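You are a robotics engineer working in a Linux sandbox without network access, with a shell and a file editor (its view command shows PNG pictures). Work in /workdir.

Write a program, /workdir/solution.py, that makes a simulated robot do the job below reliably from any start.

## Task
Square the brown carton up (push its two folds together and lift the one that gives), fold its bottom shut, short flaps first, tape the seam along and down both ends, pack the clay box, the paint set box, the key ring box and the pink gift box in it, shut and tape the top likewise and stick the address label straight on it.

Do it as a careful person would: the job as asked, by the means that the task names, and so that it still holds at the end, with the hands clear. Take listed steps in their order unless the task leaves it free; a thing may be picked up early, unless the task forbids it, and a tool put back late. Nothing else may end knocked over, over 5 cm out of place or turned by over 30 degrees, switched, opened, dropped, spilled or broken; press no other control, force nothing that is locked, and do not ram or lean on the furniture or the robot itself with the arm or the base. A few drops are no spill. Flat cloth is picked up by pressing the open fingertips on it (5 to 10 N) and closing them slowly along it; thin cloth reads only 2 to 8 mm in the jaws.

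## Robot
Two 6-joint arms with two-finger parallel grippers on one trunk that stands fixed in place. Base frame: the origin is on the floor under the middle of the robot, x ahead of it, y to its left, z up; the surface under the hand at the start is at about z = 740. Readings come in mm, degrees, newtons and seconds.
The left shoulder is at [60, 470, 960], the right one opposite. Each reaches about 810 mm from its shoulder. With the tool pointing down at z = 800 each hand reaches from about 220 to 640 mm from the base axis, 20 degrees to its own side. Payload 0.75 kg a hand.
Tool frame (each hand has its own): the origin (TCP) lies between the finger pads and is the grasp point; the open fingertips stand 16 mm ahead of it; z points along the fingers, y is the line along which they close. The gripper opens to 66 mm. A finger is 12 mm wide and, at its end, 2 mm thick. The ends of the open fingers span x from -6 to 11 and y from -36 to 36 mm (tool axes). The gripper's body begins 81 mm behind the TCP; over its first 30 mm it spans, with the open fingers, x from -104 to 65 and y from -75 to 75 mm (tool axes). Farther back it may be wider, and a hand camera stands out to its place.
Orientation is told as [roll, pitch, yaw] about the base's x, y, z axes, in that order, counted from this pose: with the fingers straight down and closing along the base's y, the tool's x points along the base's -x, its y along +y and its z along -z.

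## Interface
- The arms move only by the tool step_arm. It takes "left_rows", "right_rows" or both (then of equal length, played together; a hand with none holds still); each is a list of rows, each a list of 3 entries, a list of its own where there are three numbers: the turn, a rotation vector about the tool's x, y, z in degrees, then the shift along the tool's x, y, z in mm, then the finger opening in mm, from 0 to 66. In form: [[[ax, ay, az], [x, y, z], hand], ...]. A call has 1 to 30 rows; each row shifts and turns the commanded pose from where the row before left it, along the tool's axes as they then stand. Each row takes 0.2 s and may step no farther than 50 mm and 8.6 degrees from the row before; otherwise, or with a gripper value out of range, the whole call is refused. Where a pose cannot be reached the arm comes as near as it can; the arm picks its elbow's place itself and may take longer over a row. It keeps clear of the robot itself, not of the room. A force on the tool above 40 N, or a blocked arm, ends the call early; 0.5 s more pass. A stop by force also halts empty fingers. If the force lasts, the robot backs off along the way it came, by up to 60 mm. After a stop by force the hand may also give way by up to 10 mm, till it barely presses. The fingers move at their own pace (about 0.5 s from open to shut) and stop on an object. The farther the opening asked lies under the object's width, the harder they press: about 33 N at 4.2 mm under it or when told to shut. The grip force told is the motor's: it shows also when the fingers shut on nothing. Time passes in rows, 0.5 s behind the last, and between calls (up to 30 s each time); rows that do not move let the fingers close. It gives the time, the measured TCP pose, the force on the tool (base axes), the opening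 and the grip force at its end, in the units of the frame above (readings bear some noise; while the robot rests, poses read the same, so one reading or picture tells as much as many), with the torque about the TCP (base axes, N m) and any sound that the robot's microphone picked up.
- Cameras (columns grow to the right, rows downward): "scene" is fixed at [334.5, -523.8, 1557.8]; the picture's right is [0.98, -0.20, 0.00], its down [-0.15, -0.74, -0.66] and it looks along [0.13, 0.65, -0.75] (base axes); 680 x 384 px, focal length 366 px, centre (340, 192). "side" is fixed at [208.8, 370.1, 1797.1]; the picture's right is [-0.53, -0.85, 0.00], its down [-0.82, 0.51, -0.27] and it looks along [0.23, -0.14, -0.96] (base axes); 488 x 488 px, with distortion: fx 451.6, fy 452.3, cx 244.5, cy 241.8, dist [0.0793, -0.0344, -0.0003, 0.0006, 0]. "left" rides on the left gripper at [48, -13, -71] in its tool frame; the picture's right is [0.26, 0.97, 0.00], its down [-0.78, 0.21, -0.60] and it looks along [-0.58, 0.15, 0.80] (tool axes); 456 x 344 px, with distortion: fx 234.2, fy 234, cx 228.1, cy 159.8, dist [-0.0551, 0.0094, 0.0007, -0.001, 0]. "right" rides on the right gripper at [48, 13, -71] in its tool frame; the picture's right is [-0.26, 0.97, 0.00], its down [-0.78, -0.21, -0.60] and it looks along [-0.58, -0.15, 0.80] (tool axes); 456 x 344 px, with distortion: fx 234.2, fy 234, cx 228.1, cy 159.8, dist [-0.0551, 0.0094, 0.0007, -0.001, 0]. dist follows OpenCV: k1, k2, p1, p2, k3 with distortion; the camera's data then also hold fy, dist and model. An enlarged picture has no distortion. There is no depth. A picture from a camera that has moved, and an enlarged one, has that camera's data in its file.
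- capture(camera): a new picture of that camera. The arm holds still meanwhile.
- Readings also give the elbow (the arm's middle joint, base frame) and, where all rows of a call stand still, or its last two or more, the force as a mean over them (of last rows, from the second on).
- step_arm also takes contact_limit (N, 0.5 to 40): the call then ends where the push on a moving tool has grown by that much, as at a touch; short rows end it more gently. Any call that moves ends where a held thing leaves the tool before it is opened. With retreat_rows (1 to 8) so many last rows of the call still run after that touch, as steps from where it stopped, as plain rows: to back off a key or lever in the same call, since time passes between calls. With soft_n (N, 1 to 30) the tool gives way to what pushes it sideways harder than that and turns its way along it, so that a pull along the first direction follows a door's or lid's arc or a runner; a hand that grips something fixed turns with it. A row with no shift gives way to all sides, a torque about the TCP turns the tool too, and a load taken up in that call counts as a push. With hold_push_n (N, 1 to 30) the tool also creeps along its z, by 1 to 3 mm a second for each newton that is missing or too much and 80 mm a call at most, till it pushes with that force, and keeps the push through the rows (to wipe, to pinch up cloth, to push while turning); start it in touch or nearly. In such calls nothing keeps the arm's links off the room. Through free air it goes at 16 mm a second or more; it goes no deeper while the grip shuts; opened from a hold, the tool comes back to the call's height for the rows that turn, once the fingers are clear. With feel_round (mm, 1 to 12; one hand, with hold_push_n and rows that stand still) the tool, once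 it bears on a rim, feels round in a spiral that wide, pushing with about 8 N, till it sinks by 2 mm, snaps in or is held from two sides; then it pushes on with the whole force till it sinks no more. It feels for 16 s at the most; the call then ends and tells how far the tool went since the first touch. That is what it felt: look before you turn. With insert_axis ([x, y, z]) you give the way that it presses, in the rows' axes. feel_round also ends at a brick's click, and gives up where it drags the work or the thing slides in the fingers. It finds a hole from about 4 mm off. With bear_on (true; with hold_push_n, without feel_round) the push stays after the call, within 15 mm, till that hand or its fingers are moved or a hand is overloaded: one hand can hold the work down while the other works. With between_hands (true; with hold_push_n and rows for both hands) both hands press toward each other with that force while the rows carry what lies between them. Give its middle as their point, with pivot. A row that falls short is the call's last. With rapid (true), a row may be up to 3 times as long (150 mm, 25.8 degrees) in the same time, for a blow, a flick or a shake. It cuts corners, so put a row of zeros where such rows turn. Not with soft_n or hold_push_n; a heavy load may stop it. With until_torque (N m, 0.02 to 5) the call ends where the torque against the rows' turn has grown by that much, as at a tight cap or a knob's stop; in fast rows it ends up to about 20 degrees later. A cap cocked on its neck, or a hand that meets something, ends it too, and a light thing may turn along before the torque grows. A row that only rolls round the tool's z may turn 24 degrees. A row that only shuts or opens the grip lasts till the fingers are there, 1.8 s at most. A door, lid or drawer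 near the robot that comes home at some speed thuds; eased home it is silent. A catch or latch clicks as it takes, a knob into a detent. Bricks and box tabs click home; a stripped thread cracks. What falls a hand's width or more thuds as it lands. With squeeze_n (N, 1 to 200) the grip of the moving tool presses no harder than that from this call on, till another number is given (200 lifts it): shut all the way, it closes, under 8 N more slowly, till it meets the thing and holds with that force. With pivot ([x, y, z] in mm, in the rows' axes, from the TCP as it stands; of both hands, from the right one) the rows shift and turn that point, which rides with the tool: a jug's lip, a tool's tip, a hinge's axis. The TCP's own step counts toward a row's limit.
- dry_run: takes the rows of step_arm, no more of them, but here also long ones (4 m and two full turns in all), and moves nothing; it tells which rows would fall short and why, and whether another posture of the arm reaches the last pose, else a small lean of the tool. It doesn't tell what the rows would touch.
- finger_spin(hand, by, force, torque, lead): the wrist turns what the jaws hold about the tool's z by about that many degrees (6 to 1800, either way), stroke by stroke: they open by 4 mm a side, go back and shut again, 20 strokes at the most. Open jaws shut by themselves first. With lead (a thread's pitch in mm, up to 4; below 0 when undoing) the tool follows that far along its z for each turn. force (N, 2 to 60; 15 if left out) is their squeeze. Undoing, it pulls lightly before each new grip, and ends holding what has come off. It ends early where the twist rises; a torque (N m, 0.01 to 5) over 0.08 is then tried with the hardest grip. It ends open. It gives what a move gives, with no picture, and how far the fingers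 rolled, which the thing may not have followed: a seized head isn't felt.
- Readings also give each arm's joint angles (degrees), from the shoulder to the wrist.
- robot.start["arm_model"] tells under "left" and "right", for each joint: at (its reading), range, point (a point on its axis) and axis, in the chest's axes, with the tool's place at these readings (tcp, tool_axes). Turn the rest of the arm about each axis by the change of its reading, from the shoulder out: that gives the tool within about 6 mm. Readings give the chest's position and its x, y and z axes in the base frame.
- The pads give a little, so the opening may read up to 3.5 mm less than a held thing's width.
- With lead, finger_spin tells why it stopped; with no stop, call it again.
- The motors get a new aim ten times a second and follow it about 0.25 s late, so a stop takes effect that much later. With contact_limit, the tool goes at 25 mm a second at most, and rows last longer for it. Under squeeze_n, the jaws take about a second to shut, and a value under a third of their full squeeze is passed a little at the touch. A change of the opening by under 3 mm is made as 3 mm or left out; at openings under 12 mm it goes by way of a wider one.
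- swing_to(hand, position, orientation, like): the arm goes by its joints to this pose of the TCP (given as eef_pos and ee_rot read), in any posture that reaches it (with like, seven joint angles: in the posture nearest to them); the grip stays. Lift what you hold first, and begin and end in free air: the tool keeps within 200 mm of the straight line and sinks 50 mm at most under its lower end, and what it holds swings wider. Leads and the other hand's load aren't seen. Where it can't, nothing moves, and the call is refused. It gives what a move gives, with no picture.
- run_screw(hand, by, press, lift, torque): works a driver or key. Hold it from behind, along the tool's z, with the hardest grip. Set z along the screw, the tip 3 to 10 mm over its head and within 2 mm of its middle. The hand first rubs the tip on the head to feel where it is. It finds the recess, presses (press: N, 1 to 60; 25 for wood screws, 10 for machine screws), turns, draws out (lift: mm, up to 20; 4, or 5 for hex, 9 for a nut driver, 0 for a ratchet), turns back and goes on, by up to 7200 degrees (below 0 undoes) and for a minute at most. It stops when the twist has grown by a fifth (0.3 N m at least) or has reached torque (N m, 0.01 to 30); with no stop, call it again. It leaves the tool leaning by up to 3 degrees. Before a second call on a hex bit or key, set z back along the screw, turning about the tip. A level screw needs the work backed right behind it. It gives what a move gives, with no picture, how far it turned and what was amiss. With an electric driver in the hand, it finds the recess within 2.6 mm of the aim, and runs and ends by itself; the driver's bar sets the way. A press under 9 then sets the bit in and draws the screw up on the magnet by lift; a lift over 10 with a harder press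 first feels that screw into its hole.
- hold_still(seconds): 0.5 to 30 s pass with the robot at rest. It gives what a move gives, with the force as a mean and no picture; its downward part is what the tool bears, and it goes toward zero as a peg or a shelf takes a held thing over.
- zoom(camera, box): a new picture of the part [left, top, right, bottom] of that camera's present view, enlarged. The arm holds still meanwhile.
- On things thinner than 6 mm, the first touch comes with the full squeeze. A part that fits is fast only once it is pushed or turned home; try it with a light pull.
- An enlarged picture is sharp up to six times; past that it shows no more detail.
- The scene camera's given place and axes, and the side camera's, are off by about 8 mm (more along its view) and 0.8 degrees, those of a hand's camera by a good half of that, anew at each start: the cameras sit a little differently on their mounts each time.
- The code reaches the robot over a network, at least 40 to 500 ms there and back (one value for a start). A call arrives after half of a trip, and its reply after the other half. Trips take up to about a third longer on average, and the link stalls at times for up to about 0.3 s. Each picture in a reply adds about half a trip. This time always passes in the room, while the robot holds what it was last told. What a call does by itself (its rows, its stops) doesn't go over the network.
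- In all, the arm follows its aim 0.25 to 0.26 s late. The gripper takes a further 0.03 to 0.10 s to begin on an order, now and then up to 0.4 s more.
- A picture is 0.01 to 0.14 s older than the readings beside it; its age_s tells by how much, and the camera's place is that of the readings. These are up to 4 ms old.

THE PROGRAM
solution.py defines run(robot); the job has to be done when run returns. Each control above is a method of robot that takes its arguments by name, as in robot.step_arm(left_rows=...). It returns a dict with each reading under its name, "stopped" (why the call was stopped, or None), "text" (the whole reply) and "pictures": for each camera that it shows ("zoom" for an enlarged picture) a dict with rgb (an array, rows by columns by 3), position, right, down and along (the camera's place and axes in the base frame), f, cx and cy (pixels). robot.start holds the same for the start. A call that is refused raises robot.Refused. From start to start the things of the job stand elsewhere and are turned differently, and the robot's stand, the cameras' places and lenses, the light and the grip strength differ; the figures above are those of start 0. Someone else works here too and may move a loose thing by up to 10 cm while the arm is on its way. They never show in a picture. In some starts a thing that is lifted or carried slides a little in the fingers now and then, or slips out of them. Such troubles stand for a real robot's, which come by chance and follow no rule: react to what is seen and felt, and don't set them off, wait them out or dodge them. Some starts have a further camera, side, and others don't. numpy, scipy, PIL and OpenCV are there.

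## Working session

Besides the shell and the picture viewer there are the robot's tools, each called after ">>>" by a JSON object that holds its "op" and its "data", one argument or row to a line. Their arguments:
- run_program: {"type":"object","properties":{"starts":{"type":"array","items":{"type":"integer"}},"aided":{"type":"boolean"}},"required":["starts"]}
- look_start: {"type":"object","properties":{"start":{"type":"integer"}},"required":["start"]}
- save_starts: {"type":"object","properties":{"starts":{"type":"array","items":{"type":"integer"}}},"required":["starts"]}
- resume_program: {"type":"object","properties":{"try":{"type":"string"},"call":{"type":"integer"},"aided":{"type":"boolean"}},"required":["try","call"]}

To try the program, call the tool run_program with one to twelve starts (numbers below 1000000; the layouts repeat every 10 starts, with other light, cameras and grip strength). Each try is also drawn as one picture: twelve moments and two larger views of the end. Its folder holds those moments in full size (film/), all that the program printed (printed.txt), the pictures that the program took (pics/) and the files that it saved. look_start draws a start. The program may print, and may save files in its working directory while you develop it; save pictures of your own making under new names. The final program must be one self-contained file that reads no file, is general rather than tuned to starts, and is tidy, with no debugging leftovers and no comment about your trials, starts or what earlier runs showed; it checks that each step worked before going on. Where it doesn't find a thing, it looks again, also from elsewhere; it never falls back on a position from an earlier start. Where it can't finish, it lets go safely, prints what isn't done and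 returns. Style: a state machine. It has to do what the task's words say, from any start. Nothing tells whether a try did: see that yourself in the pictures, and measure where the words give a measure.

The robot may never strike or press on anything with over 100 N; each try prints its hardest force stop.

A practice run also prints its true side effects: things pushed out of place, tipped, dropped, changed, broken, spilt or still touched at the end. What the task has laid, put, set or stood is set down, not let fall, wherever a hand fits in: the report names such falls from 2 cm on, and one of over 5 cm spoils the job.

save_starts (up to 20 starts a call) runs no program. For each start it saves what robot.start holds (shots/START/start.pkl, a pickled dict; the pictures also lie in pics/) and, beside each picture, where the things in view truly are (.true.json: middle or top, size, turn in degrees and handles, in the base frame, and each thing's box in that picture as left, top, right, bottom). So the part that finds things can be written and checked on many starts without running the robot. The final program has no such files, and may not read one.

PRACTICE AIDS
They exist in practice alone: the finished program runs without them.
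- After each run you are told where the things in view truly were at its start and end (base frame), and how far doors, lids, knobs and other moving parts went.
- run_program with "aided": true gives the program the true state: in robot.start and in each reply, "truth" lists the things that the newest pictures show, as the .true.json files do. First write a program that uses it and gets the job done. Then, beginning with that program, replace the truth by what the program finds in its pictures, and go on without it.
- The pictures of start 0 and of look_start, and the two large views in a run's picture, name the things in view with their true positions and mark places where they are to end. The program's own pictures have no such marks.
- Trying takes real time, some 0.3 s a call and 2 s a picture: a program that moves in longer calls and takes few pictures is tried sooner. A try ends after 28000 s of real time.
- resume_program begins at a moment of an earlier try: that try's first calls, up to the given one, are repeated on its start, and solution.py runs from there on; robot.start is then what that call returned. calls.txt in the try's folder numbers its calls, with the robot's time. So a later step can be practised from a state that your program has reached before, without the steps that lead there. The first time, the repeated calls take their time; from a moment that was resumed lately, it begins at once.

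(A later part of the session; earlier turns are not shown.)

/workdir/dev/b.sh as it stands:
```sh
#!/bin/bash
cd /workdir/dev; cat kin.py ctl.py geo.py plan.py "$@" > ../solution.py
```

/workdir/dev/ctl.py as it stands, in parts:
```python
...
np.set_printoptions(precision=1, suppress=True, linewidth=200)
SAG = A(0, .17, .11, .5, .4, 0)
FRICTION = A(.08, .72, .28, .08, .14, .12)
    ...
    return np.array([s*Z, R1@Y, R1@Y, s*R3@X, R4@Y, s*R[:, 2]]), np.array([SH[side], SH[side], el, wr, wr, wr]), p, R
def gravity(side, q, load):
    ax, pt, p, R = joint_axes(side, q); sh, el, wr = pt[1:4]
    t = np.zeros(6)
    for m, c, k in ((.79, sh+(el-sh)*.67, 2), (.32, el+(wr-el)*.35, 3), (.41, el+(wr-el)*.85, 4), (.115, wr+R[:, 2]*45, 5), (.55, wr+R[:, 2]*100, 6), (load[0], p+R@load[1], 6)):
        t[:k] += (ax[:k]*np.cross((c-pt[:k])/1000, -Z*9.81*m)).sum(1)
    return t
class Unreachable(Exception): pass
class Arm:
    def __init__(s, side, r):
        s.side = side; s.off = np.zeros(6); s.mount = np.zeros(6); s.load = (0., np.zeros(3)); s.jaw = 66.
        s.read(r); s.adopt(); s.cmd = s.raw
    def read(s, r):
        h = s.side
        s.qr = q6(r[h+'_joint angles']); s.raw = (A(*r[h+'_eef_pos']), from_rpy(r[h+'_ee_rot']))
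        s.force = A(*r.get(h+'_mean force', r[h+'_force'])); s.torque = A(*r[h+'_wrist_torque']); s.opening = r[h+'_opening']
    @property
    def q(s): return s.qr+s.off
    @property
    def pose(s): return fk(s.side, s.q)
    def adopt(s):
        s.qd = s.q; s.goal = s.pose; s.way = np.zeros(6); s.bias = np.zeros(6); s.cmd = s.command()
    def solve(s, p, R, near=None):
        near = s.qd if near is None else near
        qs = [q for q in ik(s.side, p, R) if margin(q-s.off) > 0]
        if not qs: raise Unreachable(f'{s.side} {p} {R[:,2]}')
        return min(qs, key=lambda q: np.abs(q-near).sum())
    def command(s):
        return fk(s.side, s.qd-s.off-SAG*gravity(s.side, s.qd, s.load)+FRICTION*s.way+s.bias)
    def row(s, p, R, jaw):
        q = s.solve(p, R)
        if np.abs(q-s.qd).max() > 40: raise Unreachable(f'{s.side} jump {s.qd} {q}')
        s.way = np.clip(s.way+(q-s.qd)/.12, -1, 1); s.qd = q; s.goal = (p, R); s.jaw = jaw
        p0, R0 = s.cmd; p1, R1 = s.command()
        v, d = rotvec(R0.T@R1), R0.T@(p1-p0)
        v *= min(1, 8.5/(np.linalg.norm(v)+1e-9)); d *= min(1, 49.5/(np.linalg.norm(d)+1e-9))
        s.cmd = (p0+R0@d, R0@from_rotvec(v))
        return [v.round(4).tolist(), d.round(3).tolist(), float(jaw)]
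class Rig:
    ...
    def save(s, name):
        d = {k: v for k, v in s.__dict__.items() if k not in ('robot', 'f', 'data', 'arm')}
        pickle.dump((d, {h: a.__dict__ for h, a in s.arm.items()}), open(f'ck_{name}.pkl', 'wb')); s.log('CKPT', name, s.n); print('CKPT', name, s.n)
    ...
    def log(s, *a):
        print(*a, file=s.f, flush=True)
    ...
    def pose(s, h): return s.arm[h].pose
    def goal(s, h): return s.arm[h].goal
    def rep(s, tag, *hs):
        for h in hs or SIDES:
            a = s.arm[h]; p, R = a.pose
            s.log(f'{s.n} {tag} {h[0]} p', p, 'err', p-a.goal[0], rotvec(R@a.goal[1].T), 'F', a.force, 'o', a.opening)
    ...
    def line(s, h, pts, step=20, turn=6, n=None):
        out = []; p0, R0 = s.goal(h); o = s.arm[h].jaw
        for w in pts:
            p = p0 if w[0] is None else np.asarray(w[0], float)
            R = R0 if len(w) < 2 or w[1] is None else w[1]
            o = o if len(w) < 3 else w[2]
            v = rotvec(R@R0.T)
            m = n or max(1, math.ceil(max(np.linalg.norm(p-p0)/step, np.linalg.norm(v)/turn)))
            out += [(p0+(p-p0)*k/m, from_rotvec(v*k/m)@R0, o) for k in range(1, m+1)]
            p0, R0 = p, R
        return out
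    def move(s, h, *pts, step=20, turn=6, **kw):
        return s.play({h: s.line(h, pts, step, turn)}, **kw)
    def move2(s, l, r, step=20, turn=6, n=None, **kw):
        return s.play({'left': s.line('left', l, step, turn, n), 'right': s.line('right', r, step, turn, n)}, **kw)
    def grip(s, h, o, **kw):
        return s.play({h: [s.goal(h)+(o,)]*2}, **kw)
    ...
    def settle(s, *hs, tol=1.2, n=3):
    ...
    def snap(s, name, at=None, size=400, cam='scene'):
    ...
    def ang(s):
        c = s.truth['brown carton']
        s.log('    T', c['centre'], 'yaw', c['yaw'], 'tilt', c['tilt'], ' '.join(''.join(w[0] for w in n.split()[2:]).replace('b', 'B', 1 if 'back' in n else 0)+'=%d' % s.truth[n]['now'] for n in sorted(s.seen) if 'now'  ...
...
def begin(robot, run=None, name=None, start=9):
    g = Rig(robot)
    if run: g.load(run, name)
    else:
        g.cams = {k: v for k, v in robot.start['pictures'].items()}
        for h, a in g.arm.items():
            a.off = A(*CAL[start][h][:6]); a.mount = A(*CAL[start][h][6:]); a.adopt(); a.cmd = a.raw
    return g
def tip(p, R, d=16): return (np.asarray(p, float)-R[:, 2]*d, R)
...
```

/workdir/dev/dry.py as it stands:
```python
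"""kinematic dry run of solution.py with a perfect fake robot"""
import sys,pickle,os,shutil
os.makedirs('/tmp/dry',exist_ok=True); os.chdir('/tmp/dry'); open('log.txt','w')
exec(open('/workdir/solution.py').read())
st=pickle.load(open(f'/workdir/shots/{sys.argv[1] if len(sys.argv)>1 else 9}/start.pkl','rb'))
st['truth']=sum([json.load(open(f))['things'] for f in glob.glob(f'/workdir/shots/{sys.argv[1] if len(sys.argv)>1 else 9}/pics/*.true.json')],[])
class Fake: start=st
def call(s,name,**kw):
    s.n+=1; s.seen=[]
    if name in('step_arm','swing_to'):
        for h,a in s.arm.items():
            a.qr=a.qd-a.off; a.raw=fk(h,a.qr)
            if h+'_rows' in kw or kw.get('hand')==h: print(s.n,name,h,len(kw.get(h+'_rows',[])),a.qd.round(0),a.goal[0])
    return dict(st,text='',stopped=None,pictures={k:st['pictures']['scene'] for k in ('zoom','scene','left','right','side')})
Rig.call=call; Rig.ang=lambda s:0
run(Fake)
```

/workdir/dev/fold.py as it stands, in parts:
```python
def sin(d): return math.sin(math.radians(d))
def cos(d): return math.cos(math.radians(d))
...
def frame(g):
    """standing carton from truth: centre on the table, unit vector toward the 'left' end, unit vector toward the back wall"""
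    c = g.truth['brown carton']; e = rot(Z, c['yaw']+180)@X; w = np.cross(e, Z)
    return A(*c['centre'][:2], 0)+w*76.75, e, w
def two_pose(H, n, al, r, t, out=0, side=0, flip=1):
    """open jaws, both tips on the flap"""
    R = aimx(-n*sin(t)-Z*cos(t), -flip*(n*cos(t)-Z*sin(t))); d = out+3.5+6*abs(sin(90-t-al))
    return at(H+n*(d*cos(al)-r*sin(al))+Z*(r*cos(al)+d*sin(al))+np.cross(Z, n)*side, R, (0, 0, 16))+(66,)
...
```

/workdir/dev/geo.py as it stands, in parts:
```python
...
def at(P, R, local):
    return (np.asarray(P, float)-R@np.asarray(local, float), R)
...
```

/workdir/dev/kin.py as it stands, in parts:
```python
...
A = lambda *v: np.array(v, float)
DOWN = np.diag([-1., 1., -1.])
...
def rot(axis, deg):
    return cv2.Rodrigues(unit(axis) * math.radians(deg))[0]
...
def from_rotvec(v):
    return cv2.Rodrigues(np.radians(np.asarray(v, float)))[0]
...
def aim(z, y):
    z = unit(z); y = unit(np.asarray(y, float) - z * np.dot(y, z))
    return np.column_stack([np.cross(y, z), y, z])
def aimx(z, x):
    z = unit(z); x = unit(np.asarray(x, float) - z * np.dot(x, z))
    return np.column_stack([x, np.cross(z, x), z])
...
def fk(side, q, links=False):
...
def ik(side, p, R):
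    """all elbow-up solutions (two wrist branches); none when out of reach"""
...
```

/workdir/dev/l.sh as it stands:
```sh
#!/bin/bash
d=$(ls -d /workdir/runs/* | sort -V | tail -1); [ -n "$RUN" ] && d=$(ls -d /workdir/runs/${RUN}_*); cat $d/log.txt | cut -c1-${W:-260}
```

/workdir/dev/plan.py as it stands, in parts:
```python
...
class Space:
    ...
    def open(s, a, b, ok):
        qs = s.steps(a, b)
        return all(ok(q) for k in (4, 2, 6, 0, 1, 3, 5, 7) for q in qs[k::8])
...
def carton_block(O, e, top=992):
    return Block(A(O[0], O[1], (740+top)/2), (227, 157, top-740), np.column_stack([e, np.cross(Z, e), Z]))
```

>>> {"op": "resume_program", "data": {
  "try": "runs/040_start9",
  "call": 131,
  "aided": true
}}

```text
start 9: the program crashed; ended at 233 s after 10 calls; force stops 0; side effects: none; picture: runs/042_start9/film.png
truly, at the start (base frame, mm): brown carton middle [430.0, 100.0, 742.0], turned -90.0 degrees; clay box middle [344.0, 476.0, 765.0], turned 67.0 degrees; brown carton inside top [385.0, 100.0, 818.0], turned -90.0 degrees; paint set box middle [415.0, 441.0, 763.0], turned 60.0 degrees; key ring box middle [487.0, 406.0, 761.0], turned 70.0 degrees; pink gift box middle [559.0, 371.0, 767.0], turned 57.0 degrees; address label middle [469.0, -250.0, 815.0], turned -90.0 degrees; brown carton back bottom flap middle [341.0, -50.0, 751.0], turned to 0.0 degrees (shut 90.0, open 0.0); brown carton back wall middle [430.0, -50.0, 751.0], turned to 178.0 degrees (shut 90.0, open 0.0); brown carton front bottom flap middle [341.0, 100.0, 742.0], turned to 0.0 degrees (shut 90.0, open 0.0); brown carton left bottom flap middle [345.0, 135.0, 748.0], turned to 0.0 degrees (shut 90.0, open 0.0); order ware board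 middle [449.0, 419.0, 744.0], turned 64.0 degrees; brown carton left wall middle [430.0, 135.0, 748.0], turned to 2.0 degrees (shut 90.0, open 0.0); door lever middle [89.0, 671.0, 1021.0], turned to -0.0 degrees (shut 0.0, open 40.0); brown carton back top flap middle [519.0, -50.0, 751.0], turned to 0.0 degrees (shut 90.0, open 0.0); brown carton front top flap middle [519.0, 100.0, 742.0], turned to 0.0 degrees (shut 90.0, open 0.0)
truly, at the end (base frame, mm): brown carton middle [383.0, -58.0, 866.0], turned -27.0 degrees; clay box middle [344.0, 476.0, 765.0], turned 67.0 degrees; brown carton inside top [418.0, 11.0, 911.0], turned -27.0 degrees; paint set box middle [415.0, 441.0, 763.0], turned 60.0 degrees; key ring box middle [487.0, 406.0, 761.0], turned 70.0 degrees; pink gift box middle [559.0, 371.0, 767.0], turned 57.0 degrees; address label middle [469.0, -250.0, 815.0], turned -90.0 degrees; brown carton front bottom flap middle [383.0, -58.0, 955.0], turned to -0.1 degrees (shut 90.0, open 0.0); brown carton right bottom flap middle [488.0, -23.0, 918.0], turned to 82.7 degrees (shut 90.0, open 0.0); brown carton left bottom flap middle [354.0, 41.0, 920.0], turned to 80.5 degrees (shut 90.0, open 0.0); brown carton back bottom flap middle [459.0, 77.0, 955.0], turned to -1.4 degrees (shut 90.0, open 0.0); brown carton right wall middle [521.0, -41.0, 866.0], turned to 87.4 degrees (shut 90.0, open 0.0); brown carton left wall middle [321.0, 60.0, 866.0], turned to 87.4 degrees (shut 90.0, open 0.0); brown carton back wall middle [458.0, 76.0, 866.0], turned to 92.6 degrees (shut 90.0, open 0.0); brown carton front top flap middle [384.0, -58.0, 778.0], turned to 0.2 degrees (shut 90.0, open 0.0); brown carton right top flap middle [521.0, -41.0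, 782.0], turned to -0.0 degrees (shut 90.0, open 0.0)
truly, parts that move: brown carton back bottom flap turns from 90 (shut) to 0 (open) degrees: 0 at the start, -1.4 to 0 on the way, -1.4 at the end; brown carton back wall turns from 90 (shut) to 0 (open) degrees: 178 at the start, 92.6 to 178 on the way, 92.6 at the end; brown carton front bottom flap turns from 90 (shut) to 0 (open) degrees: 0 at the start, -0.6 to 0 on the way, -0.1 at the end; brown carton left bottom flap turns from 90 (shut) to 0 (open) degrees: 0 at the start, 0 to 80.6 on the way, 80.5 at the end; brown carton left wall turns from 90 (shut) to 0 (open) degrees: 2 at the start, 2 to 87.4 on the way, 87.4 at the end; door lever turns from 0 (shut) to 40 (open) degrees: -0 at the start, -0 to -0 on the way, -0 at the end; brown carton back top flap turns from 90 (shut) to 0 (open) degrees: 0 at the start, 0 to 1 on the way, 1 at the end; brown carton front top flap turns from 90 (shut) to 0 (open) degrees: 0 at the start, 0 to 0.7 on the way, 0.2 at the end
Traceback (most recent call last):
  File "solution.py", line 374, in run
    g.save('turned')
    ~~~~~~^^^^^^^^^^
  File "solution.py", line 118, in save
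    pickle.dump((d, {h: a.__dict__ for h, a in s.arm.items()}), open(f'ck_{name}.pkl', 'wb')); s.log('CKPT', name, s.n); print('CKPT', name, s.n)
    ~~~~~~~~~~~^^^^^^^^^^^^^^^^^^^^^^^^^^^^^^^^^^^^^^^^^^^^^^^^^^^^^^^^^^^^^^^^^^^^^^^^^^^^^^
_pickle.PicklingError: Can't pickle <class '<run_path>.Block'>: import of module '<run_path>' failed
```

```bash
cd /workdir/dev; ./l.sh; python3 mos.py 4 400 's0*.jpg'
```

```text
  go left 2 room 13 103 cpu 0.0 [28.   0.5 89.5 -0.  90.1 28. ]
  go right 3 room 13 20 cpu 0.0 [ 54.9  24.   65.9  15.4  70.2 141.2]
136 held l p [ 380.1  299.9 1060.8] err [ 0.1 -0.1  0.8] [ 0.1 -0.2  0.2] F [ 6.2 -3.7  1.5] o 65.9
136 held r p [335.3  48.  946.3] err [ 3.2 -0.2  0.5] [ 0.2 -0.1 -0.1] F [2.6 4.  5.1] o 2.5
    T [334.0, 56.0, 866.0] yaw -89.0 tilt 90 Bbf=-1 Bw=92 fbf=0 ftf=0 lbf=80 lw=87 rbf=82 rtf=0 rw=87
140 turned l p [ 379.4  299.9 1060.9] err [-0.6 -0.1  0.9] [ 0.  -0.2  0.2] F [ 2.9 -2.9  0.3] o 65.9
140 turned r p [ 391.4  -62.7 1019.4] err [-0.7 -0.7 -1.3] [0.1 0.1 0.1] F [-10.8 -12.7  -5.3] o 24.3
    T [383.0, -58.0, 866.0] yaw -27.0 tilt 90 Bbf=-1 Bw=92 fbf=0 ftf=0 lbf=80 lw=87 rbf=82 rtf=0 rw=87
/workdir/runs/042_start9 2 (400, 1600, 3)
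```

```bash
cd /workdir/dev; sed -i "s/('robot', 'f', 'data', 'arm')/('robot', 'f', 'data', 'arm', 'extra')/" ctl.py
cat > gun.py <<'E'
PIVOT = A(-225, 33.5, -4)
def gun_axes(t, lean):
    gx = -Z*cos(lean)-t*sin(lean); gz = np.cross(Z, t)
    return np.column_stack([gx, np.cross(gz, gx), gz])
def gun_tool(C, G, slant, pivot=PIVOT):
    R = aim(G[:, 0]*cos(slant)-G[:, 2]*sin(slant), G[:, 1])
    return at(C+G@pivot, R, (0, 0, 12))
def gun_state(g, h='right'):
    """gun pose in the tool frame from truth, taking gy = tool y"""
    t = g.truth['red tape gun']; p, R = g.pose(h)
    v = R.T@(A(*t['centre'])-A(*t['handles'][0]))
    sl = math.degrees(math.atan2(-v[0], v[2]))
    inpl = math.degrees(math.atan2(v[1], math.hypot(v[0], v[2])))-10.25
    Gt = rot(Y, -sl)@aimx(-X, Z); Gt = Gt@rot(Z, inpl)
    Ot = R.T@(A(*t['centre'])-p) - Gt@A(-141.5, 50.5, 0)
    g.log('    gun slant %.1f inplane %.1f' % (sl, inpl), 'pivot in gun', Gt.T@(Z*12-Ot), 'open', g.r[h+'_opening'], 'roller', p+R@Ot, 'gz', (R@Gt)[:, 2].round(2).tolist(), 'seen' if 'red tape gun' in g.seen else 'STALE')
    return Ot, Gt
def gun_balls(slant):
    Gt = rot(Y, -slant)@aimx(-X, Z); Ot = Z*12-Gt@PIVOT
    b = np.array([(0, 5, 0, 36), (-35, 15, 0, 38), (-110, 58, 0, 66), (-180, 33, 0, 30), (-280, 33, 0, 24)], float)
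    b[:, :3] = b[:, :3]@Gt.T+Ot
    return b
E
cat > /tmp/k.py <<'E'
for f in 'kin geo fold gun'.split(): exec(open(f'/workdir/dev/{f}.py').read())
np.set_printoptions(precision=0,suppress=True,linewidth=200)
def path(O,psi,sl,top):
    t=rot(Z,psi)@X; out=[]
    for s,z,l in ((-140,-60,0),(-125.5,12,0),(-60,12,0),(0,12,0),(60,12,20),(125,12,45),(125.5,-60,62),(125.5,-60,35)):
        p,R=gun_tool(O+t*s+Z*(top+z),gun_axes(t,l),sl)
        q=[q for q in ik('right',p,R) if q[4]>0]
        out.append(q[0] if q else None)
    return out
for O in (A(420,10,0),A(420,-30,0),A(400,40,0)):
  for psi in (120,135,153,170):
    for sl in (20,35,50,65):
        qs=path(O,psi,sl,920.5)+path(O,psi,sl,848)
        if any(q is None for q in qs): continue
        qs=np.array(qs); print(O,psi,sl,qs.min(0),qs.max(0))
E
python3 /tmp/k.py
```

```text
[420.  10.   0.] 153 65 [  29.    9.   56. -100.   16. -169.] [ 98.  43.  95.  70.  57. 143.]
[420. -30.   0.] 135 65 [  28.    4.   39.  -83.   10. -171.] [ 95.  63. 103.  93.  71. 166.]
[420. -30.   0.] 153 50 [  26.    8.   38.  -82.   35. -177.] [101.  42.  92.  40.  69. 154.]
[420. -30.   0.] 153 65 [  24.    2.   64. -103.   12. -171.] [ 99.  37. 105.  74.  59. 135.]
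[400.  40.   0.] 153 65 [  33.   13.   57.  -95.   19. -163.] [100.  49.  89.  69.  58. 152.]
```

```bash
cd /workdir/dev; cat > /tmp/k2.py <<'E'
exec(open('/tmp/k.py').read().split('for O in')[0])
for O,psi,sl in ((A(420,-30,0),153,55),(A(420,0,0),150,62)):
    for top in (920.5,848):
        print(O,psi,sl,top)
        for q in path(O,psi,sl,top): print('  ',q, None if q is None else fk('right',q,True)[3])
E
python3 /tmp/k2.py
```

```text
[420. -30.   0.] 153 55 920.5
   [ 26.  26.  63.  41.  50. 128.] [ 498. -260. 1207.]
   [ 27.  26.  49.  34.  60. 139.] [ 485. -253. 1279.]
   [ 34.  17.  63.  30.  52. 143.] [ 426. -223. 1279.]
   [ 41.  11.  72.  25.  47. 150.] [ 373. -196. 1279.]
   [  67.    5.   82.  -23.   39. -176.] [ 212. -114. 1270.]
   [  93.   18.   77.  -65.   58. -150.] [  34.  -24. 1201.]
   [ 100.   33.   82.  -84.   65. -136.] [ -27.    8. 1053.]
   [  87.   14.   89.  -64.   45. -139.] [  79.  -46. 1164.]
[420. -30.   0.] 153 55 848
   [ 26.  28.  75.  50.  41. 115.] [ 498. -260. 1134.]
   [ 27.  24.  67.  40.  48. 128.] [ 485. -253. 1206.]
   [ 34.  16.  78.  38.  41. 132.] [ 426. -223. 1206.]
   [ 41.  11.  85.  32.  35. 139.] [ 373. -196. 1206.]
   [  67.    6.   94.  -33.   27. -164.] [ 212. -114. 1197.]
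   [  93.   20.   87.  -73.   53. -136.] [  34.  -24. 1129.]
   [ 100.   40.   85.  -88.   64. -125.] [-27.   8. 980.]
   [  87.   19.   97.  -77.   41. -122.] [  79.  -46. 1091.]
[420.   0.   0.] 150 62 920.5
   [ 28.  24.  71.  49.  38. 122.] [ 479. -245. 1185.]
   [ 30.  23.  59.  38.  47. 137.] [ 466. -238. 1257.]
   [ 37.  16.  69.  33.  39. 142.] [ 409. -205. 1257.]
   [ 45.  12.  75.  24.  34. 152.] [ 358. -175. 1257.]
   [  69.   10.   80.  -33.   32. -165.] [ 208.  -89. 1249.]
   [  92.   24.   70.  -69.   54. -148.] [  42.    7. 1186.]
   [  98.   39.   72.  -87.   61. -137.] [ -15.   40. 1042.]
   [  87.   21.   83.  -72.   43. -132.] [  82.  -16. 1145.]
[420.   0.   0.] 150 62 848
   [ 28.  27.  80.  64.  31. 104.] [ 479. -245. 1112.]
   [ 30.  22.  74.  49.  36. 122.] [ 466. -238. 1184.]
   [ 37.  16.  83.  45.  29. 127.] [ 409. -205. 1184.]
   [ 45.  13.  88.  37.  23. 138.] [ 358. -175. 1184.]
   [  69.   11.   92.  -51.   22. -145.] [ 208.  -89. 1176.]
   [  92.   27.   80.  -78.   50. -133.] [  42.    7. 1113.]
   [  98.   46.   75.  -92.   61. -126.] [-15.  40. 970.]
   [  87.   26.   90.  -85.   40. -114.] [  82.  -16. 1073.]
```

```bash
cd /workdir/dev; cat > gun.py <<'E'
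PIVOT = A(-225, 33.5, -4)
def gun_axes(t, lean):
    gx = -Z*cos(lean)-t*sin(lean); gz = np.cross(Z, t)
    return np.column_stack([gx, np.cross(gz, gx), gz])
def gun_in_tool(slant):
    return rot(Y, slant)@np.column_stack([Z, -Y, X])
def gun_tool(C, G, slant, pivot=PIVOT):
    return at(C+G@pivot, G@gun_in_tool(slant).T, (0, 0, 12))
def gun_state(g, h='right'):
    """gun pose in the tool frame from truth, taking gy = -tool y"""
    t = g.truth['red tape gun']; p, R = g.pose(h)
    v = R.T@(A(*t['centre'])-A(*t['handles'][0]))
    sl = math.degrees(math.atan2(v[0], v[2]))
    inpl = math.degrees(math.atan2(-v[1], math.hypot(v[0], v[2])))-10.25
    Gt = gun_in_tool(sl)@rot(Z, inpl)
    Ot = R.T@(A(*t['centre'])-p) - Gt@A(-141.5, 50.5, 0)
    g.log('    gun slant %.1f inplane %.1f' % (sl, inpl), 'pivot in gun', Gt.T@(Z*12-Ot), 'open', g.r[h+'_opening'], 'roller', p+R@Ot, 'gz', (R@Gt)[:, 2].round(2).tolist(), 'seen' if 'red tape gun' in g.seen else 'STALE')
    return Ot, Gt
def gun_balls(slant):
    Gt = gun_in_tool(slant); Ot = Z*12-Gt@PIVOT
    b = np.array([(0, 5, 0, 36), (-35, 15, 0, 38), (-110, 58, 0, 66), (-180, 33, 0, 30), (-280, 33, 0, 24)], float)
    b[:, :3] = b[:, :3]@Gt.T+Ot
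    return b
E
cat > t29.py <<'E'
def run(robot):
    g = begin(robot, '040', 'o18'); C = A(400, 20, 930)
    def look(n): g.rep(n); g.snap(n, C, 480, cam='side'); g.ang()
    O, e, w = frame(g); g.extra = [carton_block(O, e)]
    g.move2([(g.goal('left')[0]+Z*70,)], [(g.goal('right')[0]+Z*70,)])
    g.go('left', A(380, 300, 1060), DOWN)
    RR = aimx(-Z*cos(10)+e*sin(10), e); P = O-w*76.75-e*5+Z*930
    g.go('right', *tip(P+Z*85-e*40, aimx(-Z*cos(25)+e*sin(25), e)), 24)
    g.move('right', tip(P+Z*45-e*10, aimx(-Z*cos(20)+e*sin(20), e)), tip(P, RR), step=12); g.grip('right', 0)
    O2 = A(425, -20, 0); T = rot(Z, 62)
    path = [tip(O+(O2-O)*k+rot(Z, 62*k)@(P-O)+Z*dz, rot(Z, 62*k)@RR) for k, dz in ((0, 6), (.25, 6), (.5, 6), (.75, 6), (1, 6), (1, 0))]
    g.move('right', *path, step=10, turn=3); g.grip('right', 24)
    g.move('right', (g.goal('right')[0]+Z*75,)); look('turned')
    g.save('turned')
    g.log(frame(g)); O, e, w = frame(g) if abs(g.truth['brown carton']['yaw']+25) < 15 else (O2, T@e, T@w)
    g.extra = [carton_block(O, e)]
    def both(al, r=50, out=0, t=40): return [two_pose(O+s*w*75+Z*917, s*w, al, r, t, out, flip=1) for s in (1, -1)]
    def go(ws, **kw): g.move2([x[0] for x in ws], [x[1] for x in ws], **kw)
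    s = both(0, 70, 30)
    g.go('right', *s[1]); g.go('left', *s[0])
    go([both(0, out=10)]); look('lat')
    last = 0
    for al in (20, 50, 95):
        go([both(a, out=-6) for a in np.arange(last+5, al+1, 5)]); look(f'l{al}'); last = al
    g.save('longs')
    go([both(a) for a in np.arange(85, 20, -10)]); look('rel')
    g.save('rel')
E
./b.sh fold.py gun.py t29.py; python3 dry.py 9 | tail -5
```

```text
149 step_arm right 9 [ 46.  20.  99.  26.  25. 143.] [409.  -51.5 926.6]
CKPT longs 150
151 step_arm left 7 [35. 44. 46. 40. 85. 96.] [456.6  42.  977.1]
151 step_arm right 7 [ 45.  10. 103.  23.  31. 146.] [393.4 -82.  977.1]
CKPT rel 152
```

>>> {"op": "resume_program", "data": {
  "try": "runs/040_start9",
  "call": 131,
  "aided": true
}}

```text
start 9: the program ran to its end; ended at 249 s after 21 calls; force stops 0; side effects: carton back bottom is still touched; carton front bottom is still touched; picture: runs/043_start9/film.png
truly, at the start (base frame, mm): brown carton middle [430.0, 100.0, 742.0], turned -90.0 degrees; clay box middle [344.0, 476.0, 765.0], turned 67.0 degrees; brown carton inside top [385.0, 100.0, 818.0], turned -90.0 degrees; paint set box middle [415.0, 441.0, 763.0], turned 60.0 degrees; key ring box middle [487.0, 406.0, 761.0], turned 70.0 degrees; pink gift box middle [559.0, 371.0, 767.0], turned 57.0 degrees; address label middle [469.0, -250.0, 815.0], turned -90.0 degrees; brown carton back bottom flap middle [341.0, -50.0, 751.0], turned to 0.0 degrees (shut 90.0, open 0.0); brown carton back wall middle [430.0, -50.0, 751.0], turned to 178.0 degrees (shut 90.0, open 0.0); brown carton front bottom flap middle [341.0, 100.0, 742.0], turned to 0.0 degrees (shut 90.0, open 0.0); brown carton left bottom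 flap middle [345.0, 135.0, 748.0], turned to 0.0 degrees (shut 90.0, open 0.0); order ware board middle [449.0, 419.0, 744.0], turned 64.0 degrees; brown carton left wall middle [430.0, 135.0, 748.0], turned to 2.0 degrees (shut 90.0, open 0.0); door lever middle [89.0, 671.0, 1021.0], turned to -0.0 degrees (shut 0.0, open 40.0); brown carton back top flap middle [519.0, -50.0, 751.0], turned to 0.0 degrees (shut 90.0, open 0.0); brown carton front top flap middle [519.0, 100.0, 742.0], turned to 0.0 degrees (shut 90.0, open 0.0)
truly, at the end (base frame, mm): brown carton middle [405.0, -58.0, 872.0], turned -27.0 degrees; clay box middle [344.0, 476.0, 765.0], turned 67.0 degrees; brown carton inside top [441.0, 11.0, 913.0], turned -27.0 degrees; paint set box middle [415.0, 441.0, 763.0], turned 60.0 degrees; key ring box middle [487.0, 406.0, 761.0], turned 70.0 degrees; pink gift box middle [559.0, 371.0, 767.0], turned 57.0 degrees; address label middle [469.0, -250.0, 815.0], turned -90.0 degrees; brown carton front bottom flap middle [410.0, -50.0, 960.0], turned to 9.2 degrees (shut 90.0, open 0.0); brown carton back bottom flap middle [476.0, 74.0, 955.0], turned to 9.6 degrees (shut 90.0, open 0.0); brown carton back wall middle [478.0, 77.0, 866.0], turned to 91.3 degrees (shut 90.0, open 0.0); brown carton right bottom flap middle [509.0, -22.0, 920.0], turned to 82.7 degrees (shut 90.0, open 0.0); brown carton left bottom flap middle [376.0, 44.0, 922.0], turned to 80.5 degrees (shut 90.0, open 0.0); brown carton right wall middle [541.0, -41.0, 869.0], turned to 88.7 degrees (shut 90.0, open 0.0); brown carton left wall middle [342.0, 60.0, 869.0], turned to 88.7 degrees (shut 90.0, open 0.0); brown carton back top flap middle [475.0, 71.0, 778.0],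 turned to 5.0 degrees (shut 90.0, open 0.0); brown carton front top flap middle [404.0, -61.0, 783.0], turned to 0.4 degrees (shut 90.0, open 0.0)
truly, parts that move: brown carton back bottom flap turns from 90 (shut) to 0 (open) degrees: 0 at the start, -1.4 to 21.8 on the way, 9.6 at the end; brown carton back wall turns from 90 (shut) to 0 (open) degrees: 178 at the start, 90.2 to 178 on the way, 91.3 at the end; brown carton front bottom flap turns from 90 (shut) to 0 (open) degrees: 0 at the start, -0.6 to 19.7 on the way, 9.2 at the end; brown carton left bottom flap turns from 90 (shut) to 0 (open) degrees: 0 at the start, 0 to 81.7 on the way, 80.5 at the end; brown carton left wall turns from 90 (shut) to 0 (open) degrees: 2 at the start, 2 to 89.8 on the way, 88.7 at the end; door lever turns from 0 (shut) to 40 (open) degrees: -0 at the start, -0 to -0 on the way, -0 at the end; brown carton back top flap turns from 90 (shut) to 0 (open) degrees: 0 at the start, 0 to 12.2 on the way, 5 at the end; brown carton front top flap turns from 90 (shut) to 0 (open) degrees: 0 at the start, -2.9 to 0.7 on the way, 0.4 at the end
CKPT turned 140
CKPT longs 150
CKPT rel 152
```

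```bash
cd /workdir/dev; ./l.sh; python3 mos.py 3 450 's0*.jpg'
```

```text
  go left 2 room 13 103 cpu 0.0 [28.   0.5 89.5 -0.  90.1 28. ]
  go right 3 room 13 20 cpu 0.0 [ 54.9  24.   65.9  15.4  70.2 141.2]
139 turned l p [ 379.4  299.9 1060.9] err [-0.6 -0.1  0.9] [ 0.  -0.2  0.2] F [ 2.9 -2.9  0.3] o 65.9
139 turned r p [ 397.6  -93.1 1019.7] err [ 0.5 -1.1 -1.1] [ 0.  -0.2  0.2] F [-10.1 -10.9  -4.9] o 24.3
    T [389.0, -89.0, 866.0] yaw -27.0 tilt 90 Bbf=-1 Bw=92 fbf=0 ftf=0 lbf=80 lw=87 rbf=82 rtf=0 rw=87
CKPT turned 140
(array([423.8, -20.6,   0. ]), array([-0.9,  0.5,  0. ]), array([ 0.5,  0.9, -0. ]))
  go right 3 room 10 30 cpu 0.0 [ 42.   -0.7 111.9  24.8  33.2 142.5]
  go left 2 room 123 30 cpu 0.0 [29.1 42.7 44.9 40.  90.5 93.2]
143 lat l p [472.6  73.5 980.1] err [1.8 2.  0.9] [ 0.1 -0.3 -0. ] F [0.8 0.  2.5] o 65.9
143 lat r p [ 377.4 -113.8  977.4] err [ 0.5 -1.1 -1.9] [-0.3  0.   0.2] F [-5.9 -5.5  0.3] o 65.9
    T [389.0, -89.0, 866.0] yaw -27.0 tilt 90 Bbf=-1 Btf=0 Bw=92 fbf=0 ftf=0 lbf=80 lw=87 rbf=82 rw=87
145 l20 l p [474.5  59.1 979.3] err [19.5 18.6  2.9] [-0.2 -0.8  1.7] F [-9.8 15.  -0.6] o 65.9
145 l20 r p [395.  -88.  972.3] err [ 2.3 -6.2 -4.2] [-1.1  0.1  0.2] F [ -8.5 -11.8   0. ] o 65.9
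    T [399.0, -80.0, 866.0] yaw -26.0 tilt 90 Bbf=12 Btf=2 Bw=90 fbf=12 ftf=0 lbf=80 lw=89 rbf=82 rw=89
147 l50 l p [492.9  66.3 964.8] err [48.5 46.5  5.4] [ 0.3 -2.1  5. ] F [10.4 12.1  9.1] o 65.7
147 l50 r p [409.5 -74.8 957. ] err [  6.3 -13.7  -2.5] [-1.5 -0.3  0.3] F [-14.1 -23.1   8.2] o 65.9
    T [408.0, -66.0, 866.0] yaw -26.0 tilt 91 Bbf=21 Btf=12 Bw=90 fbf=19 ftf=-2 lbf=81 lw=89 rbf=82 rw=89
  STOPPED 149 stopped in row 6 (left hand): the arm was blocked (hand on something outside); the commanded pose is now the measured one
  NOTE 149 stops so far: 1
149 l95 l p [514.1  85.4 952.8] err [0. 0. 0.] [0. 0. 0.] F [-1.   5.4 -1.4] o 65.9
149 l95 r p [417.6 -73.6 943.9] err [0. 0. 0.] [0. 0. 0.] F [2.1 1.5 0.2] o 65.9
    T [411.0, -52.0, 866.0] yaw -26.0 tilt 90 Bbf=10 Btf=4 Bw=91 fbf=8 ftf=0 lbf=80 lw=88 rbf=82 rw=88
CKPT longs 150
  STOPPED 151 stopped in row 7 (left hand): the arm was blocked (hand on something outside); the commanded pose is now the measured one
  NOTE 151 stops so far: 2
151 rel l p [510.9  81.4 946.6] err [0. 0. 0.] [0. 0. 0.] F [10.3 -4.   1.2] o 65.9
151 rel r p [404.9 -71.8 962.3] err [0. 0. 0.] [0. 0. 0.] F [-6.  -6.1 -0.1] o 65.9
    T [405.0, -59.0, 871.0] yaw -27.0 tilt 92 Bbf=9 Btf=5 Bw=91 fbf=9 ftf=0 lbf=80 lw=88 rbf=82 rw=88
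CKPT rel 152
/workdir/runs/043_start9 6 (900, 1350, 3)
```

```bash
cd /workdir/dev
sed -i "s/'040', 'o18'/'040', 'o0'/" t29.py; ./b.sh fold.py gun.py t29.py
```

```text
(no output)
```

>>> {"op": "resume_program", "data": {
  "try": "runs/040_start9",
  "call": 143,
  "aided": true
}}

```text
start 9: the program ran to its end; ended at 261 s after 21 calls; force stops 0; side effects: none; picture: runs/044_start9/film.png
truly, at the start (base frame, mm): brown carton middle [430.0, 100.0, 742.0], turned -90.0 degrees; clay box middle [344.0, 476.0, 765.0], turned 67.0 degrees; brown carton inside top [385.0, 100.0, 818.0], turned -90.0 degrees; paint set box middle [415.0, 441.0, 763.0], turned 60.0 degrees; key ring box middle [487.0, 406.0, 761.0], turned 70.0 degrees; pink gift box middle [559.0, 371.0, 767.0], turned 57.0 degrees; address label middle [469.0, -250.0, 815.0], turned -90.0 degrees; brown carton back bottom flap middle [341.0, -50.0, 751.0], turned to 0.0 degrees (shut 90.0, open 0.0); brown carton back wall middle [430.0, -50.0, 751.0], turned to 178.0 degrees (shut 90.0, open 0.0); brown carton front bottom flap middle [341.0, 100.0, 742.0], turned to 0.0 degrees (shut 90.0, open 0.0); brown carton left bottom flap middle [345.0, 135.0, 748.0], turned to 0.0 degrees (shut 90.0, open 0.0); order ware board middle [449.0, 419.0, 744.0], turned 64.0 degrees; brown carton left wall middle [430.0, 135.0, 748.0], turned to 2.0 degrees (shut 90.0, open 0.0); door lever middle [89.0, 671.0, 1021.0], turned to -0.0 degrees (shut 0.0, open 40.0); brown carton back top flap middle [519.0, -50.0, 751.0], turned to 0.0 degrees (shut 90.0, open 0.0); brown carton front top flap middle [519.0, 100.0, 742.0], turned to 0.0 degrees (shut 90.0, open 0.0)
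truly, at the end (base frame, mm): brown carton middle [386.0, -83.0, 866.0], turned -26.0 degrees; clay box middle [344.0, 476.0, 765.0], turned 67.0 degrees; brown carton inside top [419.0, -14.0, 911.0], turned -26.0 degrees; paint set box middle [415.0, 441.0, 763.0], turned 60.0 degrees; key ring box middle [487.0, 406.0, 761.0], turned 70.0 degrees; pink gift box middle [559.0, 371.0, 767.0], turned 57.0 degrees; address label middle [469.0, -250.0, 815.0], turned -90.0 degrees; brown carton back bottom flap middle [448.0, 30.0, 946.0], turned to 39.9 degrees (shut 90.0, open 0.0); brown carton front bottom flap middle [397.0, -59.0, 944.0], turned to 44.3 degrees (shut 90.0, open 0.0); brown carton back wall middle [458.0, 52.0, 866.0], turned to 92.6 degrees (shut 90.0, open 0.0); brown carton left bottom flap middle [355.0, 15.0, 908.0], turned to 97.4 degrees (shut 90.0, open 0.0); brown carton right bottom flap middle [490.0, -46.0, 908.0], turned to 97.5 degrees (shut 90.0, open 0.0); brown carton left wall middle [322.0, 33.0, 866.0], turned to 87.4 degrees (shut 90.0, open 0.0); brown carton right wall middle [523.0, -64.0, 866.0], turned to 87.4 degrees (shut 90.0, open 0.0); brown carton front top flap middle [386.0, -82.0, 778.0], turned to 1.6 degrees (shut 90.0, open 0.0); brown carton back top flap middle [458.0, 52.0, 778.0], turned to 0.9 degrees (shut 90.0, open 0.0)
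truly, parts that move: brown carton back bottom flap turns from 90 (shut) to 0 (open) degrees: 0 at the start, -1.4 to 80.8 on the way, 39.9 at the end; brown carton back wall turns from 90 (shut) to 0 (open) degrees: 178 at the start, 90.8 to 178 on the way, 92.6 at the end; brown carton front bottom flap turns from 90 (shut) to 0 (open) degrees: 0 at the start, -0.6 to 89.3 on the way, 44.3 at the end; brown carton left bottom flap turns from 90 (shut) to 0 (open) degrees: 0 at the start, 0 to 172 on the way, 97.4 at the end; brown carton left wall turns from 90 (shut) to 0 (open) degrees: 2 at the start, 2 to 89.2 on the way, 87.4 at the end; door lever turns from 0 (shut) to 40 (open) degrees: -0 at the start, -0 to -0 on the way, -0 at the end; brown carton back top flap turns from 90 (shut) to 0 (open) degrees: 0 at the start, 0 to 4.1 on the way, 0.9 at the end; brown carton front top flap turns from 90 (shut) to 0 (open) degrees: 0 at the start, -0.3 to 1.6 on the way, 1.6 at the end
CKPT turned 152
CKPT longs 162
CKPT rel 164
```

```bash
cd /workdir/dev; ./l.sh; python3 mos.py 3 450 's0*.jpg'
```

```text
  go left 2 room 13 100 cpu 0.0 [28.   0.5 89.5 -0.  90.1 28. ]
  go right 3 room 13 20 cpu 0.0 [ 54.8  25.1  64.   15.3  70.9 141.4]
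151 turned l p [ 379.4  299.8 1063. ] err [-0.6 -0.2  3. ] [-0.1 -0.1  0.1] F [ 3.2 -1.3  0.2] o 65.9
151 turned r p [ 396.7  -94.  1019.1] err [-0.4 -2.  -1.7] [-0.2  0.  -0.1] F [-10.9 -11.3  -4.6] o 24.3
    T [388.0, -87.0, 866.0] yaw -27.0 tilt 90 Bbf=-1 Bw=92 fbf=0 ftf=0 lbf=101 lw=87 rbf=101 rtf=0 rw=87
CKPT turned 152
(array([422.8, -18.6,   0. ]), array([-0.9,  0.5,  0. ]), array([ 0.5,  0.9, -0. ]))
  go right 3 room 10 30 cpu 0.0 [ 42.4  -0.6 111.8  24.4  33.1 143.1]
  go left 2 room 123 30 cpu 0.0 [29.  42.1 46.  40.  90.2 92.7]
155 lat l p [469.8  74.7 979.5] err [0.  1.2 0.2] [-0.  -0.3  0.2] F [1.2 0.4 2.9] o 65.9
155 lat r p [ 374.8 -113.6  974.9] err [-1.1 -2.9 -4.4] [-0.4  0.  -0.1] F [-5.6 -5.4  0. ] o 65.9
    T [388.0, -87.0, 866.0] yaw -27.0 tilt 90 Bbf=-1 Btf=0 Bw=92 fbf=0 ftf=0 lbf=101 lw=87 rbf=101 rw=87
157 l20 l p [472.8  61.3 977.9] err [18.8 18.7  1.5] [ 0.1 -1.   1.7] F [-9.9 13.1 -1. ] o 65.9
157 l20 r p [394.  -86.8 973.1] err [ 2.4 -7.  -3.3] [-0.8 -0.4  0.1] F [ -9.4 -13.3   0.2] o 65.9
    T [395.0, -78.0, 866.0] yaw -26.0 tilt 90 Bbf=12 Btf=2 Bw=92 fbf=13 ftf=0 lbf=101 lw=87 rbf=101 rw=87
159 l50 l p [468.8  44.9 964. ] err [25.4 23.1  4.5] [-0.2 -1.4  2.9] F [3.  6.  6.5] o 65.7
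159 l50 r p [405.  -63.9 959.8] err [ 2.8 -4.9  0.4] [-0.5 -0.4 -0.2] F [ -7.  -11.5   4.1] o 65.9
    T [395.0, -77.0, 866.0] yaw -26.0 tilt 90 Bbf=36 Btf=3 Bw=92 fbf=45 ftf=0 lbf=101 lw=87 rbf=101 rw=87
161 l95 l p [460.9  29.1 937.1] err [22.  16.3 10.5] [-0.8 -0.9  2.7] F [4.  3.3 9. ] o 65.7
161 l95 r p [411.4 -52.2 933. ] err [ 4.6 -2.1  6.4] [ 0.6 -0.6 -0.6] F [ 0.  -2.6 10.2] o 65.9
    T [396.0, -76.0, 866.0] yaw -26.0 tilt 90 Bbf=80 Btf=4 Bw=92 fbf=89 ftf=0 lbf=101 lw=87 rbf=101 rw=87
CKPT longs 162
163 rel l p [456.4  43.2 975.7] err [ 2.  -0.2 -1.4] [-0.1 -0.1  0.1] F [ 6.  -4.7 -3.2] o 65.9
163 rel r p [389.1 -79.8 976.7] err [-2.1  0.8 -0.4] [ 0.1 -0.1  0.2] F [ 7.4  8.  -1.6] o 65.9
    T [386.0, -83.0, 866.0] yaw -26.0 tilt 90 Bbf=39 Btf=0 Bw=92 fbf=44 ftf=1 lbf=97 lw=87 rbf=97 rw=87
CKPT rel 164
/workdir/runs/044_start9 6 (900, 1350, 3)
```

```bash
cd /workdir/dev
python3 - <<'E'
s=open('ctl.py').read()
s=s.replace("SAG = A(0, .17, .11, .5, .4, 0)","SAG = A(.42, .17, .11, .5, .4, .5)")
s=s.replace("def gravity(side, q, load):","def gravity(side, q, load, push=None):")
s=s.replace("    return t\nclass Unreachable","    if push is not None: t -= (ax*np.cross((p+R@push[1]-pt)/1000, push[0])).sum(1)\n    return t\nclass Unreachable")
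s=s.replace("SAG*gravity(s.side, s.qd, s.load)","SAG*gravity(s.side, s.qd, s.load, (s.push, s.point))")
s=s.replace("class Arm:\n","class Arm:\n    push = np.zeros(3); point = A(0, 0, 16)\n")
s=s.replace("def row(s, p, R, jaw):\n","def row(s, p, R, jaw, push=None):\n        if push is not None: s.push = push\n")
s=s.replace("s.qd = s.q; s.goal = s.pose;","s.qd = s.q; s.push = np.zeros(3); s.goal = s.pose;")
s=s.replace("out = []; p0, R0 = s.goal(h); o = s.arm[h].jaw","out = []; p0, R0 = s.goal(h); o = s.arm[h].jaw; f0 = s.arm[h].push")
s=s.replace("o = o if len(w) < 3 else w[2]","o = o if len(w) < 3 or w[2] is None else w[2]; f = f0 if len(w) < 4 else np.asarray(w[3], float)")
s=s.replace("np.linalg.norm(v)/turn)))","np.linalg.norm(v)/turn, np.linalg.norm(f-f0)/5)))")
s=s.replace("from_rotvec(v*k/m)@R0, o) for k","from_rotvec(v*k/m)@R0, o, f0+(f-f0)*k/m) for k")
s=s.replace("p0, R0 = p, R\n        return out","p0, R0, f0 = p, R, f\n        return out")
open('ctl.py','w').write(s)
E
cat > t30.py <<'E'
def run(robot):
    g = begin(robot, '044', 'rel'); C = A(400, -20, 930)
    def look(n, *hs): g.rep(n, *hs); g.snap(n, C, 480, cam='side'); g.ang()
    O, e, w = frame(g); g.extra = [carton_block(O, e, 975)]; t = e
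    g.move2([(g.goal('left')[0]+w*20+Z*35,)], [(g.goal('right')[0]-w*40+Z*40,)])
    g.go('right', A(400, -400, 950), rot(Z, 180)@rot(Z, 8)@DOWN)
    RL = aimx(-Z*cos(40)-t*sin(40), -t); P = O+t*35
    g.go('left', *tip(P+Z*1000, RL), 66)
    g.move('left', tip(P+Z*965, RL), tip(P+Z*921, RL)+(66, -Z*18), step=8); look('astride', 'left')
    g.save('astride')
    g.snap('gun', cam='right'); g.snap('s'); u = g.truth['red tape gun']; g.log(u)
    G = rot(Z, u['yaw']); Cr = A(*u['centre'])-G@A(-141.5, 50.5, 0)
    p, R = gun_tool(Cr, G, 90, A(-225, 33.5, -10))
    g.go('right', p+Z*70, R, 60); g.move('right', (p, R), step=10); g.settle('right'); g.grip('right', 0); g.rep('grip', 'right')
    g.snap('grip', Cr, 500); gun_state(g)
    a = g.arm['right']; c = Cr+G@A(12, 33.5, -29)
    a.load = (.25, A(0, 0, 12))
    g.move('right', *[(c+rot(G[:, 1], k)@(p-c),) for k in range(5, 51, 5)], step=12)
    g.snap('arc', Cr+Z*100, 600); gun_state(g)
    a.load = (.45, A(0, -15, 115))
    g.move('right', (A(g.goal('right')[0][0], g.goal('right')[0][1], 1050),), step=10)
    g.snap('up', Cr+Z*150, 600); gun_state(g)
    g.save('hang')
E
./b.sh fold.py gun.py t30.py; python3 dry.py 9 | tail -15
```

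```text
165 step_arm left 3 [33. 43. 42. 40. 90. 98.] [ 463.2   61.4 1012.1]
165 step_arm right 3 [ 43.   1. 107.  22.  36. 147.] [ 373.7 -116.6 1017.1]Traceback (most recent call last):
  File "/workdir/dev/dry.py", line 16, in <module>
    run(Fake)
    ~~~^^^^^^
  File "<string>", line 392, in run
  File "<string>", line 330, in go
Unreachable: right [ 400. -400.  950.] [ 0.  0. -1.] [array([  11.6,    1.4,  109.8,    0. ,   68.8, -176.4]), array([  11.6,    1.4,  109.8, -180. ,  -68.8,    3.6])]
```

```bash
cd /workdir/dev; sed -i "s/rot(Z, 180)@rot(Z, 8)@DOWN/rot(Z, 170)@DOWN/; s/    p, R = gun_tool(Cr, G, 90, A(-225, 33.5, -10))/    p, R = gun_tool(Cr, G, 90, A(-225, 33.5, -10)); R = rot(Z, -7)@R/" t30.py;  ./b.sh fold.py gun.py t30.py; python3 dry.py 9 | tail -15
```

```text
165 step_arm left 3 [33. 43. 42. 40. 90. 98.] [ 463.2   61.4 1012.1]
165 step_arm right 3 [ 43.   1. 107.  22.  36. 147.] [ 373.7 -116.6 1017.1]
166 step_arm right 30 [ 19.   1. 109.   5.  61. -82.] [ 412.4 -327.8  958.3]
167 step_arm right 10 [  12.    1.  110.   -0.   69. -158.] [ 400. -400.  950.]
168 step_arm left 30 [ 55.  23.  69. -17.  60. -64.] [ 426.8   39.3 1033.8]
169 step_arm left 12 [  63.   20.   80.  -31.   50. -129.] [ 378.9    5.8 1012.3]
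170 step_arm left 11 [  63.   25.   89.  -38.   39. -118.] [378.9   5.8 933.3]
CKPT astride 171Traceback (most recent call last):
  File "/workdir/dev/dry.py", line 16, in <module>
    run(Fake)
    ~~~^^^^^^
  File "<string>", line 397, in run
KeyError: 'red tape gun'
```

```bash
cd /workdir/dev; sed -i "s/RL = aimx(-Z\*cos(40)-t\*sin(40), -t)/RL = aimx(-Z*cos(35)-t*sin(35), t)/" t30.py;  ./b.sh fold.py gun.py t30.py; python3 dry.py 9 2>&1| tail -9
```

```text
168 step_arm left 21 [ 62.  22.  75. -24.  56.  45.] [ 379.9    5.3 1013.1]
169 step_arm left 11 [ 62.  26.  84. -29.  44.  53.] [379.9   5.3 934.1]
CKPT astride 170
Traceback (most recent call last):
  File "/workdir/dev/dry.py", line 16, in <module>
    run(Fake)
    ~~~^^^^^^
  File "<string>", line 397, in run
KeyError: 'red tape gun'
```

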